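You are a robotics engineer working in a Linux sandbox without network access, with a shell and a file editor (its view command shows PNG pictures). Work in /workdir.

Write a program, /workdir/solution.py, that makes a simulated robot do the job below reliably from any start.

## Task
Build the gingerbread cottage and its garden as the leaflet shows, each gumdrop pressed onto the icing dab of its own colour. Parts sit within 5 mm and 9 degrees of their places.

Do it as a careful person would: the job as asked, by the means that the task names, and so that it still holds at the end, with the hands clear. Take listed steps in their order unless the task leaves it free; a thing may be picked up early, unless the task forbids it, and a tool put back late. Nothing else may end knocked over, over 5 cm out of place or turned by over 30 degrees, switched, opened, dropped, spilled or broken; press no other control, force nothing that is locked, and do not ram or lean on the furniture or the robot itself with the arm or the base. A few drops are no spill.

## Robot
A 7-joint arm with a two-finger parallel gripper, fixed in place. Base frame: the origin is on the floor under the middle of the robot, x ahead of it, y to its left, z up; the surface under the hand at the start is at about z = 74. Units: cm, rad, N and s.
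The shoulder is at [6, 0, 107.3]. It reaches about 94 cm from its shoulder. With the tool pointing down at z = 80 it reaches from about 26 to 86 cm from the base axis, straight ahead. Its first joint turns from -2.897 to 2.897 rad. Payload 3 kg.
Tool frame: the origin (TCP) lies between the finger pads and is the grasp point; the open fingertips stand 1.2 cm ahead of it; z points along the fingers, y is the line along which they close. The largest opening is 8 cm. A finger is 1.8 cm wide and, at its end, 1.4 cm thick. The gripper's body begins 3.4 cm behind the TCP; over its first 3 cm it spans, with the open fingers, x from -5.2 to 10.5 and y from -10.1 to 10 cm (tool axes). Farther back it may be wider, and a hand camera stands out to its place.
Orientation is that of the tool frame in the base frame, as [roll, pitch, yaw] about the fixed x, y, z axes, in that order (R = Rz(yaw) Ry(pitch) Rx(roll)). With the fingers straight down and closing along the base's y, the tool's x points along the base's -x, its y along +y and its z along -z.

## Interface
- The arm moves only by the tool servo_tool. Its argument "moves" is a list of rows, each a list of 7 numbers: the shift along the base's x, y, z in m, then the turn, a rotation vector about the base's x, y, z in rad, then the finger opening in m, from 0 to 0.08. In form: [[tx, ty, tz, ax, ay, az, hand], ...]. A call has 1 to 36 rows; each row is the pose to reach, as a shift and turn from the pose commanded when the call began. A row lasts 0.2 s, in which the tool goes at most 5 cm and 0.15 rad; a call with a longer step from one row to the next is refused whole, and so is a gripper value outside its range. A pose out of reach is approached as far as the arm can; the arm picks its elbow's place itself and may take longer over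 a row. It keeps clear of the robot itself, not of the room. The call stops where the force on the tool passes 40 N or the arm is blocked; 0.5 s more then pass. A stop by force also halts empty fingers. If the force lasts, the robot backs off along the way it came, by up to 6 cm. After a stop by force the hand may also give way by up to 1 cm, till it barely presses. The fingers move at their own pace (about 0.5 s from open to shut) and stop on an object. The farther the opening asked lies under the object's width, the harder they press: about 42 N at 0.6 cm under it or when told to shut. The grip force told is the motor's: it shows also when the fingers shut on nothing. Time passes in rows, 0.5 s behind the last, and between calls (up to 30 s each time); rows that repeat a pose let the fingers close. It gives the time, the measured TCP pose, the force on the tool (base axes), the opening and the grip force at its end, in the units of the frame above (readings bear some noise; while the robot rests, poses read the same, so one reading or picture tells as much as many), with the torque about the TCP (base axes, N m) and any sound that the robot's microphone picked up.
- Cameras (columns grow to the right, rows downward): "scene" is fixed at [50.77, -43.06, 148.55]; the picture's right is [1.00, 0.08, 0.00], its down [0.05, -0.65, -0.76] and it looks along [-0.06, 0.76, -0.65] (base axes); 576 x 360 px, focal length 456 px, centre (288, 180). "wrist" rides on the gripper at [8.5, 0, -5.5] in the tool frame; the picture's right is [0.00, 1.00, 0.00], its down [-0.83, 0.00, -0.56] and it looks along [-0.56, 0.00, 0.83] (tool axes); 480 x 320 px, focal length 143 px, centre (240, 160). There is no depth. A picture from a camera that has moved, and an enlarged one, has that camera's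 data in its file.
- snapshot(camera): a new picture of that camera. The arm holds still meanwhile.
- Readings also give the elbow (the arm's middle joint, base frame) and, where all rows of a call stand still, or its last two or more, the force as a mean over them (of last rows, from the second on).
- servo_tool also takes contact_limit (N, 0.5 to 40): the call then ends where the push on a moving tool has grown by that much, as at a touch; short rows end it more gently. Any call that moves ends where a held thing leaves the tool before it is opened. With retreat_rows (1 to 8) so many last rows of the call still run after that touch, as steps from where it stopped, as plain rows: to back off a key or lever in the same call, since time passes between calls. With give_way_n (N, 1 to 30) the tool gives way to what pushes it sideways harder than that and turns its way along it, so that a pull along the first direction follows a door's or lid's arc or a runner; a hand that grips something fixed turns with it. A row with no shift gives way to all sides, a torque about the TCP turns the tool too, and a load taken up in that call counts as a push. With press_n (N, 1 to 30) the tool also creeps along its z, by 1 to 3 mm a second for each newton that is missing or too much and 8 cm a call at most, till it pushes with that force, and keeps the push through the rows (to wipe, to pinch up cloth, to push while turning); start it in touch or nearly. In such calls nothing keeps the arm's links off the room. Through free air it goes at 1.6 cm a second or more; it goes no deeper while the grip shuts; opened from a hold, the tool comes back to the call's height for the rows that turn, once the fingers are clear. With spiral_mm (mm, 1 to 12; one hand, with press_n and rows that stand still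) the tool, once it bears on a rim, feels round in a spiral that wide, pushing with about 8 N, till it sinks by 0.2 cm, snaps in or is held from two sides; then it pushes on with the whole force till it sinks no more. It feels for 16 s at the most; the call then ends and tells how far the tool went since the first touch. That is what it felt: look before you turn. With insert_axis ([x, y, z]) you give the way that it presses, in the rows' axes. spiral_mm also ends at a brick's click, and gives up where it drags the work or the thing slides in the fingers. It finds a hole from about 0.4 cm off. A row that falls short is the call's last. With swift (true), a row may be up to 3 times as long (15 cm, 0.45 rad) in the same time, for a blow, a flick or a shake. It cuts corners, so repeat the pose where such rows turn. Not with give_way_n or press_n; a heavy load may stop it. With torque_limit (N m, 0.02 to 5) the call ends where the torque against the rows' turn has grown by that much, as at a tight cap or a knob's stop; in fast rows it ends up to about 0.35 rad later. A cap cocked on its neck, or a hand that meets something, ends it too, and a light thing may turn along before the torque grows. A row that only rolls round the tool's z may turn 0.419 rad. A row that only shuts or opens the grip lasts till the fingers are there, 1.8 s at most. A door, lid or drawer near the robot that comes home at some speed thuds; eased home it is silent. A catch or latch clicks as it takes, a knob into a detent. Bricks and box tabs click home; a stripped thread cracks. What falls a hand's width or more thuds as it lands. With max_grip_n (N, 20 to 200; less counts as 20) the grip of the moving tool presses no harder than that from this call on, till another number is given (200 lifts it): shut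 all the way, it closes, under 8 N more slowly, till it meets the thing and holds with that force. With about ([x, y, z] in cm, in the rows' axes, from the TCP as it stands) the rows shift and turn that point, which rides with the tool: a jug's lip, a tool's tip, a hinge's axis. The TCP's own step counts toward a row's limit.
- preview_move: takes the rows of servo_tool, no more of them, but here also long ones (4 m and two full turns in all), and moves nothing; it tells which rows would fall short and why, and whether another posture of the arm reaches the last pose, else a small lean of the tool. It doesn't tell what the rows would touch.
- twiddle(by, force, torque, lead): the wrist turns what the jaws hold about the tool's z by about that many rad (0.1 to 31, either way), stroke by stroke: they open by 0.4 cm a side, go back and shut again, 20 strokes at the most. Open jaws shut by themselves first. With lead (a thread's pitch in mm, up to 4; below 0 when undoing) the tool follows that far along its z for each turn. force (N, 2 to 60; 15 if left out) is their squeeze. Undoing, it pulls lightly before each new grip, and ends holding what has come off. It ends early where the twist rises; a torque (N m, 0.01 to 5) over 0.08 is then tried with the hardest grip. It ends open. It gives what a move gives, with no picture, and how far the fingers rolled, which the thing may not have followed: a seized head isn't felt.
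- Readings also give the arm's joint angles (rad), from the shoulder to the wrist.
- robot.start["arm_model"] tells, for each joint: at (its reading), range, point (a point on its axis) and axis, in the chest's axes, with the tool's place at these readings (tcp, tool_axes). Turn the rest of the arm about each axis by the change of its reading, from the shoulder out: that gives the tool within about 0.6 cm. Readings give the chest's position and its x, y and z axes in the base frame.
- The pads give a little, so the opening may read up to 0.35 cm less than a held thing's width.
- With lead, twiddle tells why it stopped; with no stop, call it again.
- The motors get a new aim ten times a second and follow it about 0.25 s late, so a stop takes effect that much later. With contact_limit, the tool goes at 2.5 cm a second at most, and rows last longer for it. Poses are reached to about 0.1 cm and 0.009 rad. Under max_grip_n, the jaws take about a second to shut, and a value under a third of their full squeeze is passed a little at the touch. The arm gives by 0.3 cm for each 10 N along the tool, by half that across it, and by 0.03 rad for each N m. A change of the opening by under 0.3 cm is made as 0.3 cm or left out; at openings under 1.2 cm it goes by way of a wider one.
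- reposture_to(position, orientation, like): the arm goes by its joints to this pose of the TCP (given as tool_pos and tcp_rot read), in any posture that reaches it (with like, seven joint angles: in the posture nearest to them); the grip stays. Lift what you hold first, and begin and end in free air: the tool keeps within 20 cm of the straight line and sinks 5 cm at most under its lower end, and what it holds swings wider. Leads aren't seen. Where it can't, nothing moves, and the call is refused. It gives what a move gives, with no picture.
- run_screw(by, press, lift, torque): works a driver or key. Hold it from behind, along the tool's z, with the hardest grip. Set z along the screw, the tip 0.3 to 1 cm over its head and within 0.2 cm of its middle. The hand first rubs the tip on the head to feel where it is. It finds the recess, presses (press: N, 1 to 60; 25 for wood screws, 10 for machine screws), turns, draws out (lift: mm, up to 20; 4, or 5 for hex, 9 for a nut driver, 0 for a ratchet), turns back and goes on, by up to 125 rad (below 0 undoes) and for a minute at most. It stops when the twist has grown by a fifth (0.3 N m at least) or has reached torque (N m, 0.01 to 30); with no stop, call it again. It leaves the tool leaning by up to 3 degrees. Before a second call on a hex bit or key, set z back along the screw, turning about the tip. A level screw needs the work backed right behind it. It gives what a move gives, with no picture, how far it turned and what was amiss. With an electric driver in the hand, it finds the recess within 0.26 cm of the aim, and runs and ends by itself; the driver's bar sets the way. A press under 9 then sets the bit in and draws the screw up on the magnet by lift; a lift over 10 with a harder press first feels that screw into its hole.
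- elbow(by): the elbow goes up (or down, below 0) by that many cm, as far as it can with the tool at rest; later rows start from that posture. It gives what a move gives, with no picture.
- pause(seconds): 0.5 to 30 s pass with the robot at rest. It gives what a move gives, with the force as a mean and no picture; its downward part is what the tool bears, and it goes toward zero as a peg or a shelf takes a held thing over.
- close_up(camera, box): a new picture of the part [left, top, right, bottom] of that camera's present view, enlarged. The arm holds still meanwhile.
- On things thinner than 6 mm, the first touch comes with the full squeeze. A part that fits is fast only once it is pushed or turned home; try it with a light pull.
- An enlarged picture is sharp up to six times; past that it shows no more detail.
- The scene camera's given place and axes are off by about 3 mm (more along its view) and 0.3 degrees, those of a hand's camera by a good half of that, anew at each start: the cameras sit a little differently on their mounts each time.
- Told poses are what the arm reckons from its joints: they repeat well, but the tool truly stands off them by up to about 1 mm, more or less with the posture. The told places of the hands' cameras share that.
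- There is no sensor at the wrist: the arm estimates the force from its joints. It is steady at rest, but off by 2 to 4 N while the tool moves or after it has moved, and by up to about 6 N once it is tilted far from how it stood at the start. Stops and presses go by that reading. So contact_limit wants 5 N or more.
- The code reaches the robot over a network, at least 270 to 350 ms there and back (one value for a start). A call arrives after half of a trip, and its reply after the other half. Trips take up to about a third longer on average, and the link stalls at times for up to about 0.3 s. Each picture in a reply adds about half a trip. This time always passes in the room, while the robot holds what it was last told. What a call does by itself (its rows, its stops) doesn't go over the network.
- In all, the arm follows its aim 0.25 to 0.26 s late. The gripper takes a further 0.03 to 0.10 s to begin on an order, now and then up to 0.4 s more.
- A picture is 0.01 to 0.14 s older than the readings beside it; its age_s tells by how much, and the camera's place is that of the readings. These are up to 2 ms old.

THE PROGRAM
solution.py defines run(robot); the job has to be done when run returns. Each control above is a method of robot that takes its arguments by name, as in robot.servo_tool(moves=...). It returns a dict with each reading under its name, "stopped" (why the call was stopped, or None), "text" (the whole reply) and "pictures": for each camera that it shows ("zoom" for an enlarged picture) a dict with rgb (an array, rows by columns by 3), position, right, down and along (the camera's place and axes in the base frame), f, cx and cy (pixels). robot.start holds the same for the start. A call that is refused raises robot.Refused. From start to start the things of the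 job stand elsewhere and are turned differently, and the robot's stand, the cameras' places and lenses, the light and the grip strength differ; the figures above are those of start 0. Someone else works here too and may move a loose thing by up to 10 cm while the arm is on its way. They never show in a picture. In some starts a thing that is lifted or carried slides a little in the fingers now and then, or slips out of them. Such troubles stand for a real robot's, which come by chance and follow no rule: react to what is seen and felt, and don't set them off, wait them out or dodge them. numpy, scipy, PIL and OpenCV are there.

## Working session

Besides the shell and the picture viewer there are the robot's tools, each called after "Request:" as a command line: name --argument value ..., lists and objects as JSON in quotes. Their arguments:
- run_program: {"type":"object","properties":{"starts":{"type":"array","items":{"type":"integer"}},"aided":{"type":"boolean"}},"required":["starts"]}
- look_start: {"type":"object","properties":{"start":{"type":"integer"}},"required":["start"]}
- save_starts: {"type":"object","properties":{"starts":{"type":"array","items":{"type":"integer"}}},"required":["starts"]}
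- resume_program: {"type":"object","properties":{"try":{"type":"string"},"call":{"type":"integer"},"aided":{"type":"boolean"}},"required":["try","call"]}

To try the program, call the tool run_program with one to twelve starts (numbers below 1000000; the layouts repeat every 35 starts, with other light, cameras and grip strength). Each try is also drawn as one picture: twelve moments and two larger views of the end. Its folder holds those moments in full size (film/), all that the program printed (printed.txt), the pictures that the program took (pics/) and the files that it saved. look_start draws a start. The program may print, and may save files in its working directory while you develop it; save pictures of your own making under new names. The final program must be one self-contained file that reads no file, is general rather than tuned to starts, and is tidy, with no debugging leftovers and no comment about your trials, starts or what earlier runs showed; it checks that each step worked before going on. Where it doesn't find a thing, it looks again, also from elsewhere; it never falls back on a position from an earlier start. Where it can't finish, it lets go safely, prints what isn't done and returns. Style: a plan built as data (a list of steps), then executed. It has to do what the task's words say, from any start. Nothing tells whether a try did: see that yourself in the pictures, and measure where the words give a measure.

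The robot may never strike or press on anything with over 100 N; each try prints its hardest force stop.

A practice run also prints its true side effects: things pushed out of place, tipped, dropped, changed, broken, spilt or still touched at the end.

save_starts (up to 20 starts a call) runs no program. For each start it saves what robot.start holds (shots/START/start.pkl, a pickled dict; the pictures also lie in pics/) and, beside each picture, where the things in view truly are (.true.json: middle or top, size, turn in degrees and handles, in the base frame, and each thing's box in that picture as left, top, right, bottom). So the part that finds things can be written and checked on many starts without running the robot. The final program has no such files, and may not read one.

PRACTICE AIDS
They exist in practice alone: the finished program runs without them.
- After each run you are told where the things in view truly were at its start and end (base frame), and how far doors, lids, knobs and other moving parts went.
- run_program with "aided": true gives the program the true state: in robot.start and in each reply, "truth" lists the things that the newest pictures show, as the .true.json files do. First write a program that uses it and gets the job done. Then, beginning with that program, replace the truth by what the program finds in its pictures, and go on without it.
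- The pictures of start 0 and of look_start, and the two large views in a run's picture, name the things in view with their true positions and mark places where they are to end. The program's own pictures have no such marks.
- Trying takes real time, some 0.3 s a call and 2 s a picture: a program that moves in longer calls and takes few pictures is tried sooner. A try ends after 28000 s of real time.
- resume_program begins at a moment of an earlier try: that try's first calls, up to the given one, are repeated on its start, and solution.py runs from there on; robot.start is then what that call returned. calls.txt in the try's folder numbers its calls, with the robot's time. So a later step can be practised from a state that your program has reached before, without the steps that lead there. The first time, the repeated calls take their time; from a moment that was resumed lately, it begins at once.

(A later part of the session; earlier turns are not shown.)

Request:
resume_program --try "114_start182" --call 28 --aided true

```text
start 182: the program ran to its end; ended at 70 s after 10 calls; force stops 0; side effects: gb wall1 broken; picture: runs/115_start182/film.png
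truly, at the start (base frame, cm): iced cake board middle [42.8, 43.3, 75.1], turned -51.0 degrees; gingerbread side wall middle [24.8, 60.1, 78.2], turned 39.0 degrees; doorway gable middle [20.1, 66.0, 79.7], turned 39.0 degrees; gingerbread roof panel middle [-1.6, 68.9, 75.0], turned -123.0 degrees; gingerbread fence middle [67.7, 30.5, 76.9], turned 41.0 degrees; gingerbread side wall middle [27.2, 57.1, 78.2], turned 39.0 degrees; window gable middle [22.4, 63.0, 79.7], turned 39.0 degrees; gingerbread roof panel middle [13.4, 79.7, 75.0], turned -24.0 degrees; gingerbread fence middle [70.1, 27.8, 76.9], turned 41.0 degrees; forked tree half middle [77.2, 19.6, 78.8], turned 41.0 degrees; pointed tree half middle [74.8, 22.4, 79.1], turned 41.0 degrees; red gingerbread door middle [72.5, 25.1, 77.3], turned 41.0 degrees; wafer roll middle [77.1, 8.7, 74.7], turned 158.0 degrees; red gumdrop middle [69.1, 3.1, 75.0], turned -178.0 degrees; yellow gumdrop middle [37.1, 25.6, 75.0], turned -160.0 degrees; green gumdrop middle [56.9, 13.6, 75.5], turned -89.0 degrees
truly, at the end (base frame, cm): iced cake board middle [42.8, 43.3, 75.1], turned -51.0 degrees; gingerbread side wall middle [24.8, 60.1, 78.2], turned 39.0 degrees; doorway gable middle [20.1, 66.0, 79.7], turned 39.0 degrees; gingerbread roof panel middle [-1.6, 68.9, 75.0], turned -123.0 degrees; gingerbread fence middle [67.7, 30.5, 76.9], turned 41.0 degrees; gingerbread side wall middle [74.6, -1948.1, -5996.6], turned 38.0 degrees; window gable middle [22.4, 63.0, 79.7], turned 39.0 degrees; gingerbread roof panel middle [13.4, 79.7, 75.0], turned -24.0 degrees; gingerbread fence middle [70.1, 27.8, 76.9], turned 41.0 degrees; forked tree half middle [77.2, 19.6, 78.8], turned 41.0 degrees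; pointed tree half middle [74.8, 22.4, 79.1], turned 41.0 degrees; red gingerbread door middle [72.5, 25.1, 77.3], turned 41.0 degrees; wafer roll middle [77.1, 8.7, 74.7], turned 158.0 degrees; red gumdrop middle [69.1, 3.1, 75.0], turned -178.0 degrees; yellow gumdrop middle [37.1, 25.6, 75.0], turned -160.0 degrees; green gumdrop middle [56.9, 13.6, 75.5], turned -89.0 degrees
x.4,z.2: y-0.01 0.59/8.3 | x-.3,z.1: y-0.02 0.41/0.0X |
```

Request:
resume_program --try "114_start185" --call 31 --aided true

```text
start 185: the program ran to its end; ended at 81 s after 10 calls; force stops 0; side effects: gb wall1 broken; picture: runs/116_start185/film.png
truly, at the start (base frame, cm): iced cake board middle [52.9, -3.9, 75.1], turned 15.0 degrees; gingerbread side wall middle [65.4, 21.4, 78.2], turned 11.0 degrees; doorway gable middle [63.9, 28.8, 79.7], turned 11.0 degrees; gingerbread roof panel middle [47.5, 44.9, 75.0], turned 154.0 degrees; gingerbread fence middle [62.9, -31.6, 76.9], turned 5.0 degrees; gingerbread side wall middle [66.1, 17.7, 78.2], turned 11.0 degrees; window gable middle [64.6, 25.1, 79.7], turned 11.0 degrees; gingerbread roof panel middle [44.7, 24.3, 75.0], turned -116.0 degrees; gingerbread fence middle [63.2, -35.2, 76.9], turned 5.0 degrees; forked tree half middle [64.0, -45.9, 78.8], turned 5.0 degrees; pointed tree half middle [63.8, -42.3, 79.1], turned 5.0 degrees; red gingerbread door middle [63.5, -38.7, 77.3], turned 5.0 degrees; wafer roll middle [39.2, -29.3, 74.7], turned -167.0 degrees; red gumdrop middle [51.2, -26.9, 75.5], turned -154.0 degrees; yellow gumdrop middle [77.1, -31.1, 75.0], turned -33.0 degrees; green gumdrop middle [72.3, -24.5, 75.0], turned 178.0 degrees
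truly, at the end (base frame, cm): iced cake board middle [52.9, -3.9, 75.1], turned 15.0 degrees; gingerbread side wall middle [65.4, 21.4, 78.2], turned 11.0 degrees; doorway gable middle [63.9, 28.8, 79.7], turned 11.0 degrees; gingerbread roof panel middle [47.5, 44.9, 75.0], turned 154.0 degrees; gingerbread fence middle [62.9, -31.6, 76.9], turned 5.0 degrees; gingerbread side wall middle [-1330.0, -1435.0, -5996.6], turned 11.0 degrees; window gable middle [64.6, 25.1, 79.7], turned 11.0 degrees; gingerbread roof panel middle [44.7, 24.3, 75.0], turned -116.0 degrees; gingerbread fence middle [63.2, -35.2, 76.9], turned 5.0 degrees; forked tree half middle [64.0, -45.9, 78.8], turned 5.0 degrees; pointed tree half middle [63.8, -42.3, 79.1], turned 5.0 degrees; red gingerbread door middle [63.5, -38.7, 77.3], turned 5.0 degrees; wafer roll middle [39.2, -29.3, 74.7], turned -167.0 degrees; red gumdrop middle [51.2, -26.9, 75.5], turned -154.0 degrees; yellow gumdrop middle [77.1, -31.1, 75.0], turned -33.0 degrees; green gumdrop middle [72.3, -24.5, 75.0], turned 178.0 degrees
x.4,z.2: y0.05 0.61/5.3 | x-.3,z.1: y0.01 0.42/0.1X |
```

Request:
resume_program --try "114_start187" --call 116 --aided true

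```text
start 187: the program ran to its end; ended at 274 s after 21 calls; force stops 0; side effects: none; picture: runs/117_start187/film.png
truly, at the start (base frame, cm): iced cake board middle [39.7, 46.5, 75.1], turned 145.0 degrees; gingerbread side wall middle [21.6, 71.5, 78.2], turned 28.0 degrees; doorway gable middle [18.0, 78.3, 79.7], turned 28.0 degrees; gingerbread roof panel middle [10.4, 56.2, 75.0], turned 41.0 degrees; gingerbread fence middle [60.6, 34.1, 76.9], turned 44.0 degrees; gingerbread side wall middle [23.3, 68.2, 78.2], turned 28.0 degrees; window gable middle [19.8, 74.9, 79.7], turned 28.0 degrees; gingerbread roof panel middle [-2.4, 71.9, 75.0], turned -119.0 degrees; gingerbread fence middle [63.1, 31.5, 76.9], turned 44.0 degrees; forked tree half middle [70.6, 23.7, 78.8], turned 44.0 degrees; pointed tree half middle [68.1, 26.3, 79.1], turned 44.0 degrees; red gingerbread door middle [65.6, 28.9, 77.3], turned 44.0 degrees; wafer roll middle [57.3, 20.7, 75.2], turned 160.0 degrees; red gumdrop middle [44.8, 17.8, 75.0], turned 19.0 degrees; yellow gumdrop middle [66.8, 44.2, 75.0], turned 106.0 degrees; green gumdrop middle [64.1, 3.7, 75.0], turned 91.0 degrees
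truly, at the end (base frame, cm): iced cake board middle [39.7, 46.5, 75.1], turned 145.0 degrees; gingerbread side wall middle [37.9, 43.5, 78.4], turned -125.0 degrees; doorway gable middle [18.0, 78.3, 79.7], turned 28.0 degrees; gingerbread roof panel middle [10.4, 56.2, 75.0], turned 41.0 degrees; gingerbread fence middle [60.6, 34.1, 76.9], turned 44.0 degrees; gingerbread side wall middle [44.9, 38.7, 78.4], turned 55.0 degrees; window gable middle [38.6, 37.2, 80.9], turned 145.0 degrees; gingerbread roof panel middle [-2.4, 71.9, 75.0], turned -119.0 degrees; gingerbread fence middle [63.1, 31.5, 76.9], turned 44.0 degrees; forked tree half middle [70.6, 23.7, 78.8], turned 44.0 degrees; pointed tree half middle [68.1, 26.3, 79.1], turned 44.0 degrees; red gingerbread door middle [65.6, 28.9, 77.3], turned 44.0 degrees; wafer roll middle [57.3, 20.7, 75.2], turned 160.0 degrees; red gumdrop middle [44.8, 17.8, 75.0], turned 19.0 degrees; yellow gumdrop middle [66.8, 44.2, 75.0], turned 106.0 degrees; green gumdrop middle [64.1, 3.7, 75.0], turned 91.0 degrees
x.4,z.2: y-0.06 0.6/6.7 | x-.3,z.1: y-0.06 0.6/6.4 | z0: y-0.06 0.6/6.4 | z0: y-0.05 0.6/6.2 |
```

Request:
resume_program --try "114_start181" --call 108 --aided true

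```text
start 181: the program ran to its end; ended at 217 s after 5 calls; force stops 0; side effects: gb gable0 broken; bit~0/0 is still touched; picture: runs/118_start181/film.png
truly, at the start (base frame, cm): iced cake board middle [70.0, 0.0, 75.1], turned -90.0 degrees; gingerbread side wall middle [74.9, 25.5, 78.2], turned -2.0 degrees; doorway gable middle [75.1, 33.1, 79.7], turned -2.0 degrees; gingerbread roof panel middle [57.9, 25.5, 75.0], turned -130.0 degrees; gingerbread fence middle [77.9, -20.6, 76.9], turned -3.0 degrees; gingerbread side wall middle [74.8, 21.7, 78.2], turned -2.0 degrees; window gable middle [75.0, 29.3, 79.7], turned -2.0 degrees; gingerbread roof panel middle [61.5, 51.3, 75.0], turned 39.0 degrees; gingerbread fence middle [77.7, -24.2, 76.9], turned -3.0 degrees; forked tree half middle [77.2, -35.0, 78.8], turned -3.0 degrees; pointed tree half middle [77.4, -31.4, 79.1], turned -3.0 degrees; red gingerbread door middle [77.6, -27.8, 77.3], turned -3.0 degrees; wafer roll middle [58.7, -18.9, 74.7], turned 99.0 degrees; red gumdrop middle [62.9, -30.2, 75.5], turned -71.0 degrees; yellow gumdrop middle [61.5, -39.4, 75.5], turned -123.0 degrees; green gumdrop middle [69.7, -24.8, 75.5], turned -116.0 degrees
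truly, at the end (base frame, cm): iced cake board middle [70.0, 0.0, 75.1], turned -90.0 degrees; gingerbread side wall middle [73.4, 0.3, 78.4], turned 0.0 degrees; doorway gable middle [-1015.0, -1430.0, -5995.1], turned -2.0 degrees; gingerbread roof panel middle [57.9, 25.5, 75.0], turned -130.0 degrees; gingerbread fence middle [77.9, -20.6, 76.9], turned -3.0 degrees; gingerbread side wall middle [73.4, 8.7, 78.4], turned 0.0 degrees; window gable middle [78.2, 4.5, 80.9], turned 90.0 degrees; gingerbread roof panel middle [61.5, 51.3, 75.0], turned 39.0 degrees; gingerbread fence middle [77.7, -24.2, 76.9], turned -3.0 degrees; forked tree half middle [77.2, -35.0, 78.8], turned -3.0 degrees; pointed tree half middle [77.4, -31.4, 79.1], turned -3.0 degrees; red gingerbread door middle [77.6, -27.8, 77.3], turned -3.0 degrees; wafer roll middle [58.7, -18.9, 74.7], turned 99.0 degrees; red gumdrop middle [62.9, -30.2, 75.5], turned -71.0 degrees; yellow gumdrop middle [61.5, -39.4, 75.5], turned -123.0 degrees; green gumdrop middle [69.7, -24.8, 75.5], turned -116.0 degrees
x.4,z.2: y-0.05 0.74/18.7X |
```

```bash
cd /workdir && cat mk.sh && wc -l src/* && cat src/a_core.py src/e_plan.py
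```

```text
#!/bin/sh
cd /workdir; cat src/*.py dev/main.py $1 > solution.py; python3 -m py_compile solution.py && python3 -m pyflakes solution.py 2>/dev/null; true
  225 src/a_core.py
  177 src/b_shapes.py
  270 src/c_view.py
  280 src/d_scene.py
  101 src/e_plan.py
  468 src/f_build.py
 1521 total
import contextlib
import itertools
from collections import namedtuple

import cv2
import numpy as np
from scipy import ndimage
from scipy.spatial import cKDTree
from scipy.spatial.transform import Rotation

TABLE = 74.0
UP = np.array([0.0, 0.0, 1.0])


class Trouble(Exception):
    """Something didn't go as it should."""


# ------------------------------------------------------------------ poses (4 x 4, cm)

def pose(at=(0, 0, 0), turn=(0, 0, 0)):
    T = np.eye(4)
    T[:3, :3] = cv2.Rodrigues(np.array(turn, float))[0]
    T[:3, 3] = at
    return T


def shift(x=0.0, y=0.0, z=0.0):
    return pose((x, y, z))


def rot(x=0.0, y=0.0, z=0.0):
    return pose(turn=(x, y, z))


def inv(T):
    U = np.eye(4)
    U[:3, :3] = T[:3, :3].T
    U[:3, 3] = -T[:3, :3].T @ T[:3, 3]
    return U


def apply(T, points):
    return np.asarray(points, float) @ T[:3, :3].T + T[:3, 3]


def rotvec(T):
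    return Rotation.from_matrix(T[:3, :3]).as_rotvec()


def yaw_of(T):
    return np.arctan2(T[1, 0], T[0, 0])


def wrap(angle):
    return (angle + np.pi) % (2 * np.pi) - np.pi


def unit(v):
    return v / np.maximum(np.linalg.norm(v, axis=-1, keepdims=True), 1e-9)


def lean(tool):
    """How far the fingers point away from straight down."""
    return np.arctan2(np.hypot(*tool[:2, 2]), -tool[2, 2])


def hand_down(heading, tilt=0.0):
    """Fingers down, the camera looking along heading; tilt swings the fingers that way."""
    return rot(z=heading) @ rot(y=np.pi - tilt)


# ------------------------------------------------------------------ the arm

class Arm:
    """Kinematics and motion. Keeps the commanded pose, from which the rows count."""

    def __init__(self, robot):
        self.robot = robot
        start, model = robot.start, robot.start["arm_model"]
        chest = shift(*start["chest position"])
        chest[:3, :3] = np.array(start["chest axes"]).T
        self.points = apply(chest, model["point"])
        self.axes = unit(np.array(model["axis"]) @ chest[:3, :3].T)
        self.zero = np.array(model["at"])
        self.limits = np.array(model["range"])
        self.shoulder = self.points[0]
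        self.read(start)
        self.home = self.tool.copy()
        self.aim = self.tool.copy()
        self.opening = 8.0
        self.heard = ""
        self.trust = 0.0

    def read(self, reply):
        self.reply = reply
        self.tool = shift(*reply["tool_pos"])
        self.tool[:3, :3] = Rotation.from_euler("xyz", reply["tcp_rot"]).as_matrix()
        self.joints = np.array(reply["joint angles"])
        self.force = np.array(reply["contact_force"])
        self.gap, self.grip_force = reply["finger_gap"], reply["finger_force"]

    def rebase(self, seen):
        """Brings the commanded pose in line with the finer pose that comes with a picture."""
        position = self.trust * self.aim[:3, 3] + (1 - self.trust) * seen[:3, 3]
        self.aim = seen.copy()
        self.aim[:3, 3] = position
        self.trust = 0.4

    def azimuth(self, point):
        return np.arctan2(point[1] - self.shoulder[1], point[0] - self.shoulder[0])

    def radius(self, point):
        return np.hypot(*(point[:2] - self.shoulder[:2]))

    def polar(self, azimuth, radius, z):
        return np.array([*(self.shoulder[:2] + radius * np.array([np.cos(azimuth), np.sin(azimuth)])), z])

    def forward(self, q):
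        """The tool's pose, the joints' points and their axes at the angles q."""
        T, points, axes = np.eye(4), [], []
        for point, axis, angle in zip(self.points, self.axes, q - self.zero):
            points.append(apply(T, point))
            axes.append(T[:3, :3] @ axis)
            step = pose(turn=axis * angle)
            step[:3, 3] = point - step[:3, :3] @ point
            T = T @ step
        return T @ self.home, np.array(points), np.array(axes)

    def solve(self, T, margin=0.12):
        """Elbow-up joint angles for the pose T, or None if it needs a joint within margin of its stop or a stretched arm."""
        azimuth = self.azimuth(T[:3, 3])
        middle = self.limits[6].mean()
        roll = middle + wrap(azimuth - np.arctan2(-T[0, 1], T[1, 1]) - middle)
        q = np.array([azimuth, 0.5, 0.0, 1.6, 0.0, 1.0, roll])
        low, high = self.limits[:, 0] + margin, self.limits[:, 1] - margin
        low[3] = 0.53 + margin
        for _ in range(40):
            now, points, axes = self.forward(q)
            error = np.r_[T[:3, 3] - now[:3, 3], 30 * rotvec(T @ inv(now))]
            if np.abs(error).max() < 0.05:
                q[6] = middle + wrap(q[6] - middle)
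                return q if low[6] < q[6] < high[6] else None
            J = np.c_[np.cross(axes, now[:3, 3] - points), 30 * axes].T
            step = J.T @ np.linalg.solve(J @ J.T + 2 * np.eye(6), error)
            q += step * min(1, 0.5 / np.abs(step).max())
            q[:6] = np.clip(q[:6], low[:6], high[:6])
        return None

    def line(self, start, end, step=4.0, swing=0.13):
        """Poses along the straight way from start to end."""
        way, turn = end[:3, 3] - start[:3, 3], rotvec(end @ inv(start))
        count = int(max(1, np.ceil(np.linalg.norm(way) / step), np.ceil(np.linalg.norm(turn) / swing)))
        poses = []
        for share in np.arange(1, count + 1) / count:
            T = pose(turn=turn * share) @ start
            T[:3, 3] = start[:3, 3] + way * share
            poses.append(T)
        return poses

    def arc(self, start, end, joints, inward):
        """Poses round the shoulder from start to end, rolling the way that leads to the joint angles."""
        (a, lean_a, heading_a), (b, lean_b, heading_b) = (self.stance(T) for T in (start, end))
        b[0] = a[0] + wrap(b[0] - a[0])
        likely = b[0] - a[0] - (0 if joints is None else joints[6] - self.joints[6])
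        spin = likely + wrap(heading_b - heading_a - likely)
        length = np.linalg.norm((b - a) * [max(a[1], b[1]), 1, 1]) + 3 * inward
        turning = abs(spin) + np.linalg.norm(lean_b - lean_a) + abs(b[0] - a[0] - spin) * max(lean(start), lean(end))
        count = int(np.ceil(max(length / 3.6, turning / 0.125)))
        poses = []
        for share in [*(np.arange(count) + 0.5) / max(count, 1), 1]:
            azimuth, radius, z = a + (b - a) * share
            tip = rot(z=azimuth)[:3, :3] @ (lean_a + (lean_b - lean_a) * share)
            at = self.polar(azimuth, radius - inward * np.sin(np.pi * share), z)
            poses.append(pose(at, tip) @ hand_down(heading_a + spin * share))
        return poses

    def stance(self, T):
        """A pose as its azimuth, radius and height, the turn that tips it (in axes that turn with the azimuth), its heading."""
        tip = unit(np.cross(-UP, T[:3, 2])) * lean(T)
        azimuth = self.azimuth(T[:3, 3])
        return (np.array([azimuth, self.radius(T[:3, 3]), T[2, 3]]), rot(z=-azimuth)[:3, :3] @ tip,
                yaw_of(pose(turn=-tip) @ T) + np.pi)

    def follow(self, poses, **options):
        """Sends the poses as rows. Returns why the arm stopped, or None."""
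        poses = list(poses)
        while poses:
            rows = []
            while poses and len(rows) < 36:
                turn = rotvec(poses[0] @ inv(self.aim))
                if rows and np.linalg.norm(turn) > 2.9:
                    break
                last = poses.pop(0)
                rows.append([*(last[:3, 3] - self.aim[:3, 3]) / 100, *turn, self.opening / 100])
            self.read(self.robot.servo_tool(moves=[[float(v) for v in row] for row in rows], **options))
            self.heard += "".join(line for line in self.reply["text"].splitlines() if "heard" in line)
            astray = np.linalg.norm(self.tool[:3, 3] - last[:3, 3]) > 1.0 + 0.08 * np.linalg.norm(self.force)
            if self.reply["stopped"] or astray:
                self.aim, self.trust = self.tool.copy(), 0.0
                return self.reply["stopped"] or "fell short"
            if np.abs(last - self.aim).max() > 2:
                self.trust = 0.0
            self.aim = last
        return None

    def move(self, *ends, step=4.0, swing=0.13, **options):
        poses = [self.aim]
        for end in ends:
            poses += self.line(poses[-1], end, step, swing)
        return self.follow(poses[1:], **options)

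    def twisted(self):
        """Whether the elbow has wandered off sideways or the wrist has flipped over."""
        return abs(self.joints[2]) > 0.6 or abs(self.joints[4]) > 1.3

    def reposture(self, T, joints):
        angles = Rotation.from_matrix(T[:3, :3]).as_euler("xyz")
        self.read(self.robot.reposture_to(position=T[:3, 3].tolist(), orientation=angles.tolist(), like=joints.tolist()))
        self.aim, self.trust = self.tool.copy(), 0.0

    def jaws(self, opening):
        self.opening = opening
        self.follow([self.aim])
        return self.gap


# ------------------------------------------------------------------ the plan

Grip = namedtuple("Grip", "holds opening squeeze width turns")
# depth: how far the part sinks in; play: how far the hand may end short; corner: the one that enters a slot first
Way = namedtuple("Way", "entry descent depth play corner press", defaults=(0.0, 0.7, None, False))
# onto: the biscuits that the part locks into, if they are still free to lean
Step = namedtuple("Step", "part goal way onto", defaults=(None,))

LEANS = np.arange(-5, 6) * 0.15


def holds(xs, zs, headings=(np.pi,), tilts=LEANS, rolls=(0,), cost=0.0, off_centre=0.015, shallow=0.3):
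    """Poses of the tool in a part's axes, with the pads' middle at x, z; the first of each is the best liked."""
    return [(cost + off_centre * x ** 2 + shallow * (z - zs[0]) + 2 * abs(roll),
             shift(x, 0, z) @ hand_down(heading, tilt) @ rot(x=roll) @ shift(z=-0.3))
            for x, z, heading, tilt, roll in itertools.product(xs, zs, headings, tilts, rolls)]


def by_faces(xs, zs, opening=1.5, ends=()):
    options = [hold for places, tilts in ((xs, LEANS), (ends, LEANS / 4))
               for hold in holds(places, zs, (np.pi, 0), tilts, off_centre=0.25, shallow=1.3)]
    return Grip(options, opening, (1.0, 0.43), 0.6, 2)


# opening and squeeze: what the jaws are asked for in turn (a short last stroke spares a biscuit);
# width: of the part between them; turns: the ways round in which it is the same
GRIPS = {
    "wall": by_faces([0], [6.35]),
    "window gable": by_faces([0], [8.7, 9.2]),
    "doorway gable": by_faces([0], [8.7, 9.2]),
    "door": by_faces([0, 0.6, -0.6], [4.7, 5.0, 5.25], 1.3),
    "forked tree": by_faces([0], [7.2, 7.6]),
    "pointed tree": by_faces([0], [8.2]),
    "fence": by_faces([0, 0.75, -0.75, 1.5, -1.5, 2.2, -2.2], [3.0, 3.3, 3.6, 3.9], ends=[2.8, -2.8]),
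    "roof": Grip(holds([0], [1.85], tilts=LEANS + 0.05) + holds([0], [1.85], tilts=LEANS - 0.05)
                 + holds([0], [2.0], (np.pi / 2,), cost=0.3), 2.5, (1.44,), 1.66, 2),
    "wafer": Grip(holds([0, 2.5, -2.5, 4.5, -4.5], [1.12, 1.35], rolls=(0, 0.13, -0.13, 0.24, -0.24)), 2.4, (1.2,), 1.4, 2),
    **{colour + " gumdrop": Grip(holds([0], [1.42, 1.65]), 3.2, (1.75,), 2.0, 24) for colour in DABS},
}


def into_slot(shape, goal):
    """One corner of the foot enters first and is pushed against the slot's end, which guides the other corner in.

    The part drops the last bit, as bending snaps it.
    """
    reach = np.abs(shape.cloud[shape.cloud[:, 2] < 0.1, 0]).max()
    slant = np.clip(0.3 / reach, 0.08, 0.22)

    def corner(inward, height, tilt):
        return goal @ shift(reach - inward, 0, height) @ rot(y=tilt) @ shift(-reach)

    descent = [corner(0.3, 0.6, slant), corner(-0.2, 0.6, slant), corner(-0.25, 0.55, 0.65 * slant),
               corner(-0.3, 0.45, 0.3 * slant), goal @ shift(0.3, 0, 0.33) @ rot(y=-0.12 / shape.high[2])]
    return Way(corner(0.3, 1.35, slant), descent, 1.0, 0.125, np.array([reach, 0, 0]))


def over_notches(top, depth):
    """Down from above the other biscuits' top; at depth the notches begin to close round the biscuits."""
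    def way(_, goal):
        return Way(shift(z=top + 0.8) @ goal, [shift(z=depth + 0.3) @ goal, shift(z=0.2) @ goal], depth, 1.0)

    return way


def onto_rests(_, goal):
    return Way(shift(z=1.7) @ goal, [shift(z=0.22) @ goal])


def onto_icing(_, goal):
    return Way(shift(z=1.2) @ goal, [shift(z=0.05) @ goal], press=True)


def slot(index):
    x, y, half_x, half_y = SLOTS[index]
    return shift(x, y, -1.0) @ rot(z=np.pi / 2 * (half_y > half_x))


def roof(side):
    """A panel on the gables' slopes, against the stops at the eaves."""
    return HOUSE @ rot(z=side) @ shift(6.56, 0, 4.48) @ rot(y=np.radians(40)) @ shift(-4.15)


HOUSE = shift(-4.5, 3.5)
PLAN = [
    Step("wall", slot(0), into_slot),
    Step("wall", slot(1), into_slot),
    Step("window gable", HOUSE @ shift(y=4.8), over_notches(5.9, 2.9), "wall"),
    Step("doorway gable", HOUSE @ shift(y=-4.8), over_notches(5.9, 2.9)),
    Step("door", slot(2), into_slot),
    Step("roof", roof(0), onto_rests),
    Step("roof", roof(np.pi), onto_rests),
    Step("wafer", HOUSE @ shift(z=9.9) @ rot(z=np.pi / 2), onto_rests),
    Step("forked tree", slot(3), into_slot),
    Step("pointed tree", slot(3) @ shift(z=1.0) @ rot(z=np.pi / 2), over_notches(7.0, 3.4), "forked tree"),
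    Step("fence", slot(4), into_slot),
    Step("fence", slot(5), into_slot),
    *(Step(colour + " gumdrop", shift(*DABS[colour], 0.3), onto_icing) for colour in ("red", "yellow", "green", "purple")),
]
```

```bash
cd /workdir && cat src/f_build.py
```

```text
# ------------------------------------------------------------------ building

NUDGES = (0, 0, 0.05, -0.05, 0.1, -0.1)
GIVE = 0.03  # cm for each N on the tool


def distance(shape, A, B):
    """How far the shape's farthest-moved point lies apart between two poses."""
    return np.linalg.norm(apply(A, shape.cloud) - apply(B, shape.cloud), axis=1).max()


def stance(thing):
    """The thing's pose once the fingers have closed on it, which stands a leaning biscuit up."""
    T = thing.T
    return T @ rot(x=-np.arctan2(T[2, 1], T[2, 2])) if thing.on_edge else T


def ways_round(thing):
    turns = GRIPS[thing.name].turns
    return [rot(z=2 * np.pi * k / turns) for k in range(turns)]


def awkwardness(tools, boxes, cloud):
    """What speaks against coming down to these poses of the hand: its lean and all that is near it."""
    tools = [shift(z=7) @ tools[0], shift(z=3) @ tools[0], *tools]
    room = np.min([clearance(T, boxes, cloud) for T in tools], 0)
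    fingers, body = room[:8].min(), room[8:].min()
    return lean(tools[-1]) ** 2 + 3 * max(0, 0.5 - fingers) ** 2 + 2 * max(0, 1 - body) ** 2 + 3 * (body < 0.22) + 20 * (body < 0.1)


class Builder(Scene):
    """Carries out the steps of the plan."""

    def __init__(self, robot):
        super().__init__(robot)
        self.dragged = np.eye(4)
        self.gripped = None
        self.misses = 0

    def note(self, *a):
        pass

    def around(self, thing, T):
        """The points of all other things near the pose T."""
        cloud = self.obstacles(thing)
        return cloud[np.linalg.norm((cloud - T[:3, 3])[:, :2], axis=1) < 24]

    def strain(self, *tools):
        """Nothing if the arm reaches these poses, and some way above them, with ease; infinite if it doesn't at all."""
        for cost, margin, rise in ((0, 0.12, 9), (2, 0.04, 3)):
            if all(self.arm.solve(T, margin) is not None for tool in tools for T in (tool, shift(z=rise) @ tool)):
                return cost
        return np.inf

    def choose(self, thing, step, failed):
        """The hold, and the ways round of the part and of its place, that suit both taking and placing it best, if any do."""
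        grip = GRIPS[thing.name]
        boxes, body = hand_boxes(grip.opening), np.c_[thing.shape.low, thing.shape.high].reshape(1, 6)
        starts = [stance(thing) @ turn for turn in ways_round(thing)]
        goals = [self.board.T @ step.goal @ turn for turn in ways_round(thing)]
        ways = [step.way(thing.shape, goal) for goal in goals]
        at_start, at_goal = self.around(thing, starts[0]), self.around(thing, goals[0])
        built = [other for other in self.others(thing) if other.carrier is self.board]
        crowding = [20 * max(0, 0.4 - min([clearance(way.entry, body, other.cloud)[0] for other in built], default=1))
                    for way in ways]
        prisms = [prism for other in built for prism in other.shape.placed(other.T)]

        def taking(k, G):
            tool = starts[k] @ G
            return awkwardness([tool], boxes, at_start) + sum(abs(tool[:3, 1] @ T[:3, 1]) > 0.9 for T in failed), [tool]

        def placing(k, G):
            entry, corner = ways[k].entry, ways[k].corner
            tools = [T @ G for T in (entry, *ways[k].descent[:2], ways[k].descent[-1])]
            cost = awkwardness(tools, boxes, at_goal) + crowding[k]
            if corner is not None:
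                eye, corner = (entry @ G @ MOUNT)[:3, 3], apply(entry, [corner * 1.05])
                cost += 0.6 * any(prism.hides(eye, corner)[0] for prism in prisms + thing.shape.placed(entry))
                cost += 0.3 * (1 - unit(eye - corner[0])[2])
            return cost, tools

        def cheapest(rate, G, limit):
            found = (np.inf, 0)
            for (cost, tools), k in sorted(((rate(k, G), k) for k in range(grip.turns)), key=lambda option: option[0][0]):
                if cost < min(limit, found[0]):
                    found = min(found, (cost + self.strain(*tools), k))
            return found

        best = (12.0, None, 0, 0)
        for cost, G in sorted(grip.holds, key=lambda hold: hold[0] + lean(hold[1]) ** 2):
            if cost + lean(G) ** 2 < best[0]:
                take, start = cheapest(taking, G, best[0] - cost)
                place, goal = cheapest(placing, G, best[0] - cost - take) if take < np.inf else (np.inf, 0)
                if cost + take + place < best[0]:
                    best = (cost + take + place, G, start, goal)
        cost, G, start, goal = best
        if G is None:
            return None
        self.note("choose", thing.name, cost, G[:3, 3], G[2, 0], G[0, 0])
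        return G, ways_round(thing)[start], step.goal @ ways_round(thing)[goal]

    def better_places(self, rack):
        """Free places close to the rack's own, those first where its biscuits are easiest to get at."""
        arm, parts = self.arm, [thing for thing in self.others() if thing.carrier is rack]
        view, rest = self.camera.shoot(box_round(rack.T[:3, 3], 17)), self.obstacles(rack, *parts)
        tall, low = cKDTree(rest[rest[:, 2] > TABLE + 6, :2]), cKDTree(rest[rest[:, 2] < TABLE + 3, :2])
        ground = rack.T[:3, 3] + np.mgrid[-19:19:0.5, -19:19:0.5, 0:1].reshape(3, -1).T
        ground = ground[view.shows(ground, self.blockers(rack) + rack.shape.placed(rack.T))]
        ground = ground[likeness(view.sample(view.project(ground)[None])[0], "table") < 0.1]

        def covered(T):
            return (np.abs(apply(inv(T), ground)[:, :2]) < rack.shape.high[:2] + 0.5).all(1)

        def free(T):
            return (covered(T) & ~covered(rack.T)).sum() < 6 and low.query(apply(T, rack.shape.cloud)[:, :2])[0].min() > 0.9

        def bother(T):
            places = apply(T, [part.local[:3, 3] for part in parts])
            return sum(max(0, arm.radius(place) - 76) ** 2 + max(0, 13 - tall.query(place[:2])[0]) ** 2 for place in places)

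        places = [shift(far * np.cos(way), far * np.sin(way)) @ rack.T @ inv(self.dragged) @ rot(z=turn)
                  for far in (2.5, 4.2) for way in np.arange(16) * np.pi / 8 for turn in (0, 0.2, -0.2, 0.4, -0.4)]
        return sorted((T for T in places if all(map(free, arm.line(rack.T, T, 2.0, 0.3)))), key=bother)

    def within_reach(self, thing, step, T):
        """Whether the part could be taken and placed if its rack stood at T."""
        rack, now = thing.carrier, thing.carrier.T
        rack.T = T
        choice = self.choose(thing, step, [])
        rack.T = now
        return choice is not None

    def make_room(self, thing, step):
        """Drags the part's rack by one of its ends, never far from where it first stood, till the hand gets at the part."""
        arm, rack = self.arm, thing.carrier
        boxes, cloud = hand_boxes(8.0), self.obstacles(rack)
        rest = self.obstacles(rack, *(other for other in self.things if other.carrier is rack))
        grips = [shift(0, y, 2.2) @ hand_down(heading, tilt)
                 for y in (7.2, 4.5, -4.5, -7.2) for heading in (np.pi / 2, -np.pi / 2) for tilt in LEANS]
        grips = sorted(((awkwardness([rack.T @ G], boxes, cloud), G) for G in grips), key=lambda grip: grip[0])
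        for T in self.better_places(rack)[:30]:
            G = next((G for cost, G in grips
                      if cost + awkwardness([T @ G], boxes, rest) < 3 and not self.strain(rack.T @ G, T @ G)), None)
            if G is not None and self.within_reach(thing, step, T):
                arm.jaws(8.0)
                self.travel(shift(z=4) @ rack.T @ G)
                self.refit(rack, [self.camera.shoot(rack.cloud)], 0.5)
                self.note("drag", (inv(rack.T) @ T)[:3, 3], rotvec(inv(rack.T) @ T), G[:3, 3], lean(G))
                if not arm.move(shift(z=2) @ rack.T @ G, rack.T @ G, step=0.6, contact_limit=8):
                    arm.jaws(7.2)
                    arm.move(T @ G, step=0.4, contact_limit=12)
                    self.dragged = self.dragged @ inv(rack.T) @ arm.aim @ inv(G)
                    rack.T = arm.aim @ inv(G)
                    arm.jaws(8.0)
                arm.move(shift(z=4) @ arm.aim, step=1.2)
                return

    def size_up(self, thing, G, overview=None):
        """Brings the open fingers above the part and measures it from there."""
        if thing.on_edge:
            self.arm.jaws(0.0)
        self.arm.jaws(GRIPS[thing.name].opening)
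        self.travel(shift(z=3.5) @ stance(thing) @ G)
        view = self.camera.shoot(thing.cloud)
        if not (self.refit(thing, [view], 0.7, IN_RACK, 0.6) if thing.on_edge
                else self.refit(thing, [view], 0.6) and self.refit(thing, [overview, view], 0.4)):
            raise Trouble(f"the {thing.name} has been moved")

    def close_on(self, thing, G):
        """Lowers the fingers round the part and grips it."""
        arm, grip, tool = self.arm, GRIPS[thing.name], stance(thing) @ G
        mouth = shift(*(thing.T @ G - tool)[:3, 3]) @ tool
        arm.move(shift(z=3) @ mouth, shift(z=2) @ mouth, step=1.5)
        if arm.move(mouth, tool, step=0.6, contact_limit=8):
            raise Trouble(f"the fingers met something beside the {thing.name}")
        self.held, self.hold, self.gripped = thing, inv(G), inv(G)
        for opening in grip.squeeze:
            arm.jaws(opening)
        self.note("gripped", arm.gap, arm.reply["finger_force"])
        if "crash" in arm.heard or not self.has_hold() or abs(arm.gap - grip.width) > 0.05 + 0.05 * grip.width:
            self.let_go()
            raise Trouble(f"the fingers missed the {thing.name}")
        if thing.on_edge:
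            off = inv(stance(thing)) @ self.camera.shoot(thing.cloud).tool @ inv(G)
            self.note("off", off[:3, 3], rotvec(off))
            self.hold = self.gripped = inv(pose(off[:3, 3] * [1, 0, 1], rotvec(off) * [0, 1, 0]) @ G)

    def take(self, thing, step, failed):
        """Finds the part, grips and lifts it. Returns its place on the board, the way round that suits the grip."""
        overview = self.locate(thing.carrier or thing)
        if thing.carrier and failed:
            overview = self.examine(thing)
        choice = self.choose(thing, step, failed)
        if choice is None:
            if thing.carrier and thing.carrier.name == "small rack":
                self.make_room(thing, step)
            raise Trouble(f"the {thing.name} can't be reached")
        G, turn, goal = choice
        thing.T = thing.T @ turn
        self.size_up(thing, G, overview)
        failed.append(stance(thing) @ G)
        self.close_on(thing, G)
        self.arm.move(shift(z=0.5) @ self.arm.aim, shift(z=3.5) @ self.arm.aim, step=1.0)
        self.check_grip()
        return goal

    def straighten(self, thing):
        """Grips and frees a biscuit on the board if a miss has left it leaning."""
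        place, choice = thing.local, self.choose(thing, thing.step, [])
        if choice is not None:
            G, turn, _ = choice
            thing.local = place @ turn
            try:
                self.size_up(thing, G)
                self.note("straighten", thing.T[2, 1])
                if abs(thing.T[2, 1]) > 0.025:
                    thing.local = place @ turn @ rot(x=thing.T[2, 1])
                    self.close_on(thing, G)
                    self.let_go()
            finally:
                thing.local = place

    def has_hold(self):
        return self.arm.grip_force > 0.6

    def check_grip(self):
        if not self.has_hold():
            raise Trouble(f"the {self.held.name} has slipped out of the fingers")

    def let_go(self):
        self.arm.jaws(GRIPS[self.held.name].opening)
        self.held = None
        self.arm.move(shift(z=0.6) @ self.arm.aim, shift(z=4) @ self.arm.aim, step=1.2)

    def sites(self, goal, way):
        """The edges that the held biscuit has to meet: those of its slot, or of each biscuit that it locks into."""
        place, built = cKDTree(apply(goal, self.held.shape.cloud)), [other for other in self.others() if other.carrier is self.board]
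        for thing in built if way.corner is None else [self.board]:
            T, colours = inv(self.board.T) @ thing.T, thing.shape.colours
            rows = thing.shape.marks @ T[:3, :3].T
            rows[:, 0] += T[:3, 3]
            near = (place.query(rows[:, 0])[0] < 1.9) & (colours != "foil")
            if near.any():
                yield Shape(self.board.shape.prisms[:1], [(colour, rows[near & (colours == colour)]) for colour in set(colours[near])])

    def sight(self, goal, way, afresh=False):
        """Measures the board and the part in the fingers together. Returns whether the board is where it was thought to be.

        A biscuit has to meet narrow openings, so for it the edges round those have the last word.
        """
        self.check_grip()
        thing, board, seen = self.held, self.board, True
        cloud, centre = apply(self.arm.aim @ self.hold, thing.shape.cloud), (board.T @ goal)[:3, 3]
        views = [self.camera.shoot(np.r_[cloud, box_round(centre, 9 if afresh or not thing.on_edge else 3)])]
        if way.corner is not None and not afresh:
            views.append(self.camera.shoot(box_round(apply(board.T @ goal, way.corner + UP), 2)))
        if afresh or not thing.on_edge:
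            seen = self.refit(board, views, 0.7 if afresh else 0.25, [0.3, 0.3, 0.03, 0.001, 0.001, 0.008])
        if seen and thing.on_edge:
            at = shift(*goal[:3, 3])
            fits = [adjust(views, site, lambda x, _: board.T @ at @ pose(x[:3], x[3] * UP) @ inv(at),
                           [0.1, 0.1, 0.02, 0.002], 0.35, self.blockers(board), blur=0.1) for site in self.sites(goal, way)]
            self.note("site", *(value for pair in fits for value in pair))
            numbers = np.mean([numbers for numbers, share in fits if share > 0.5] or np.zeros((1, 4)), 0)
            board.T = board.T @ at @ pose(numbers[:3], numbers[3] * UP) @ inv(at)
        blockers, slid = self.blockers(thing), 0.0
        if way.corner is None:
            slid = slide(views[0], thing.shape, self.gripped, blockers)
            slack = [0.08, 0.02, 0.08, 0.004, 0.006 if thing.on_edge else 0.03, 0.004, 0.01]
        else:
            slack = [0.02, 0.02, 0.02, 0.004, 0.006, 0.004, 0.05 + 0.3 * np.sin(lean(self.arm.aim))]

        def hold(x):
            return pose(x[:3], x[3:6]) @ shift(z=slid) @ self.gripped @ shift(x[6])

        numbers, share = adjust(views, thing.shape, lambda x, view: view.tool @ hold(x), slack, 0.35, blockers)
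        self.hold = hold(numbers)
        self.note("slid" if slid else "sight", seen, slid, share, numbers[:3], numbers[3:])
        return seen

    def reach_for(self, T):
        """The tool's pose that brings the held part to the pose T on the board."""
        return self.board.T @ T @ inv(self.hold)

    def hover(self, goal, way):
        """Carries the part to above its place, higher than all that is built, and makes sure of the board."""
        tallest = max(other.cloud[:, 2].max() for other in self.others() if self.board in (other, other.carrier))
        rise = max(3, tallest + 1.5 - apply(self.board.T @ way.entry, self.held.shape.cloud)[:, 2].min())
        for _ in range(2):
            self.travel(self.reach_for(shift(z=rise) @ way.entry))
            if self.sight(goal, way, afresh=True):
                return
            self.locate(self.board)

    def peek(self, goal, way):
        """If the cottage hides the slot from the camera, draws the hand back for a look at it."""
        middle, entry = apply(self.board.T @ goal, [1.1 * UP]), self.reach_for(shift(z=way.depth + 0.5) @ goal)
        away = unit((entry - entry @ MOUNT)[:3, 3] * (1 - UP))
        prisms = [prism for other in self.others() if other.carrier is self.board for prism in other.shape.placed(other.T)]
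        for back in (0, 7, 9):
            tool = shift(*back * away + 1.5 * UP) @ entry
            if not any(prism.hides((tool @ MOUNT)[:3, 3], middle)[0] for prism in prisms):
                if back and not self.strain(tool):
                    self.travel(tool)
                    self.sight(goal, way)
                return

    def line_up(self, goal, way):
        """Brings the held part to the start of its way in."""
        for _ in range(3):
            tool = self.reach_for(way.entry)
            self.arm.move(shift(z=0.6) @ tool, step=1.5)
            self.arm.move(tool, step=0.3)
            self.sight(goal, way)
            T = inv(self.board.T) @ self.arm.aim @ self.hold
            self.note("entry", (inv(way.entry) @ T)[:3, 3], distance(self.held.shape, T, way.entry))
            if distance(self.held.shape, T, way.entry) < 0.2:
                return

    def sink(self, depth):
        """Takes note that the part hangs lower in the fingers by depth."""
        tool = self.arm.aim
        self.hold = self.gripped = inv(tool) @ shift(z=-depth) @ tool @ self.gripped

    def gauge(self, goal, way):
        """Stands the held biscuit on the icing beside its slot, which either shows or undoes a slide in the fingers."""
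        arm, cloud = self.arm, self.around(self.held, self.board.T @ goal)
        self.hold = self.gripped
        tool = max((self.reach_for(goal @ shift(0, side, way.depth)) for side in (1.1, -1.1)),
                   key=lambda T: clearance(T, hand_boxes(arm.gap), cloud).min())
        arm.move(shift(z=2.2) @ tool, step=1.5)
        arm.move(shift(z=1.1) @ tool, step=0.4)
        stop = arm.move(tool, tool, step=0.2, contact_limit=8)
        self.note("gauge", stop and "STOP", arm.tool[2, 3] - tool[2, 3], arm.force)
        self.sink(max(0, arm.tool[2, 3] - tool[2, 3] - 0.04))
        arm.move(shift(z=0.5) @ arm.aim, step=0.25)
        self.sight(goal, way)

    def seat(self, goal, way):
        """Lowers the held part into its place; a hand that ends too high has met something on the way."""
        arm = self.arm
        free, start, tools = arm.force[2], arm.aim, [self.reach_for(T) for T in (way.entry, *way.descent) for _ in range(2)]
        pace = dict(step=0.4) if way.corner is None else dict(step=0.14, swing=0.02)
        for poses in (tools, tools[-2:]):
            stop = arm.move(*poses, contact_limit=9, **pace)
            self.check_grip()
            short = arm.tool[2, 3] - tools[-1][2, 3] + GIVE * max(0, arm.force[2] - free)
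            self.note("stage", stop and "STOP", short, arm.force[2] - free, (inv(tools[-1]) @ arm.tool)[:3, 3])
            if not (stop and way.play < short < 0.35):
                break
        if short > way.play:
            self.misses += 1
            self.sink(min(0, arm.tool[2, 3] - self.reach_for(shift(z=way.depth) @ goal)[2, 3]))
            arm.move(shift(z=max(0, start[2, 3] - arm.aim[2, 3])) @ arm.aim, step=0.6)
            raise Trouble(f"the {self.held.name} doesn't go into its place")

    def inspect(self, thing, goal):
        """Makes sure that the part that has been let go sits in its place."""
        thing.carrier, thing.local = self.board, goal
        self.examine(thing)
        error = inv(goal) @ thing.local
        off, turned = np.linalg.norm(apply(error, thing.shape.middle) - thing.shape.middle), np.linalg.norm(rotvec(error))
        self.note("inspect", off, turned)
        if off > 0.38 or turned > 0.12:
            raise Trouble(f"the {thing.name} doesn't sit in its place")

    def press(self, thing):
        """Pushes on the gumdrop's top with the shut fingers, a little harder each time, until it snaps fast."""
        arm, top = self.arm, shift(*apply(thing.T, thing.shape.high[2] * UP))
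        boxes, cloud, heading = hand_boxes(0.0), self.around(thing, top), arm.stance(arm.aim)[2]
        options = [(0.02 * abs(turn), top @ hand_down(heading + turn, tilt) @ shift(-0.58 * np.sign(tilt), 0, -1.2))
                   for turn in np.arange(-12, 12) * np.pi / 12 for tilt in LEANS]
        options.sort(key=lambda option: option[0] + awkwardness([shift(z=-0.2) @ option[1]], boxes, cloud))
        tool = next((T for _, T in options if not self.strain(T)), None)
        if tool is None:
            raise Trouble(f"the {thing.name} can't be reached")
        arm.jaws(0.0)
        self.travel(shift(z=1.5) @ tool)
        arm.move(shift(z=0.3) @ tool, step=0.6)
        for depth in np.arange(0.3, 2.0, 0.15):
            stop = arm.move(shift(z=-depth) @ tool, shift(z=-depth) @ tool, step=0.15)
            self.note("press", lean(tool), depth, arm.force, arm.tool[2, 3] - tool[2, 3])
            if stop or "snap" in arm.heard or arm.force[2] > 28 or arm.tool[2, 3] < tool[2, 3] - 0.7:
                break
        arm.move(shift(z=0.5) @ tool, shift(z=4) @ tool, step=1.2)
        if "snap" not in arm.heard:
            raise Trouble(f"the {thing.name} doesn't snap on")

    def put_back(self):
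        """Brings the held part down to where it came from; its rack may have been moved meanwhile."""
        arm, thing = self.arm, self.held
        if thing.carrier:
            self.locate(thing.carrier)
        self.travel(shift(z=3) @ stance(thing) @ inv(self.hold))
        view = self.camera.shoot(thing.carrier.cloud if thing.carrier else thing.cloud)
        if thing.carrier:
            self.refit(thing.carrier, [view], 0.4, [0.1, 0.1, 0.02, 0.001, 0.001, 0.003])
        tool = stance(thing) @ inv(self.hold)
        arm.move(shift(z=1.6) @ tool, step=0.5)
        arm.move(shift(z=0.15) @ tool, step=0.3, contact_limit=8)

    def recover(self):
        """Frees the hand after trouble."""
        arm, thing = self.arm, self.held
        arm.move(shift(z=2) @ arm.aim, step=1.0)
        if thing and self.has_hold():
            self.put_back()
        if thing:
            if not thing.carrier:
                thing.T = shift(*(arm.aim[:3, 3] - thing.T[:3, 3])[:2]) @ thing.T
            self.let_go()

    def withdraw(self):
        """Lifts the hand well clear of everything."""
        arm = self.arm
        try:
            if self.held:
                self.recover()
            self.travel(shift(*arm.polar(arm.azimuth(arm.aim[:3, 3]), 50, TABLE + 34)) @ hand_down(arm.stance(arm.aim)[2]))
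        except (Trouble, arm.robot.Refused) as trouble:
            print(f"The hand couldn't withdraw: {trouble}.")

    def do(self, step):
        """Carries out one step, starting it afresh after trouble."""
        thing = next(thing for thing in self.things if thing.name == step.part and thing.step is None)
        failed, self.misses, self.arm.heard = [], 0, ""
        for attempts_left in range(5, -1, -1):
            try:
                for other in self.things:
                    if self.misses and other.name == step.onto:
                        self.straighten(other)
                goal = self.take(thing, step, failed)
                way = step.way(thing.shape, goal @ shift(y=NUDGES[self.misses]))
                self.hover(goal, way)
                if way.corner is not None:
                    self.peek(goal, way)
                    self.gauge(goal, way)
                self.line_up(goal, way)
                self.seat(goal, way)
                self.let_go()
                self.inspect(thing, goal)
                if way.press and "snap" not in self.arm.heard:
                    self.press(thing)
                if "crash" in self.arm.heard:
                    raise Trouble("something broke")
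                thing.step, thing.local = step, goal
                return
            except Trouble as trouble:
                self.note("trouble", trouble)
                self.recover()
                if "crash" in self.arm.heard:
                    raise Trouble("something broke") from trouble
                if not attempts_left:
                    raise


def run(robot):
    builder, to_do = Builder(robot), list(PLAN)
    try:
        builder.survey()
        while to_do:
            builder.do(to_do[0])
            to_do.pop(0)
    except (Trouble, robot.Refused) as trouble:
        print(f"Stopped because {trouble}. Not done: {', '.join(step.part for step in to_do)}.")
    builder.withdraw()
```

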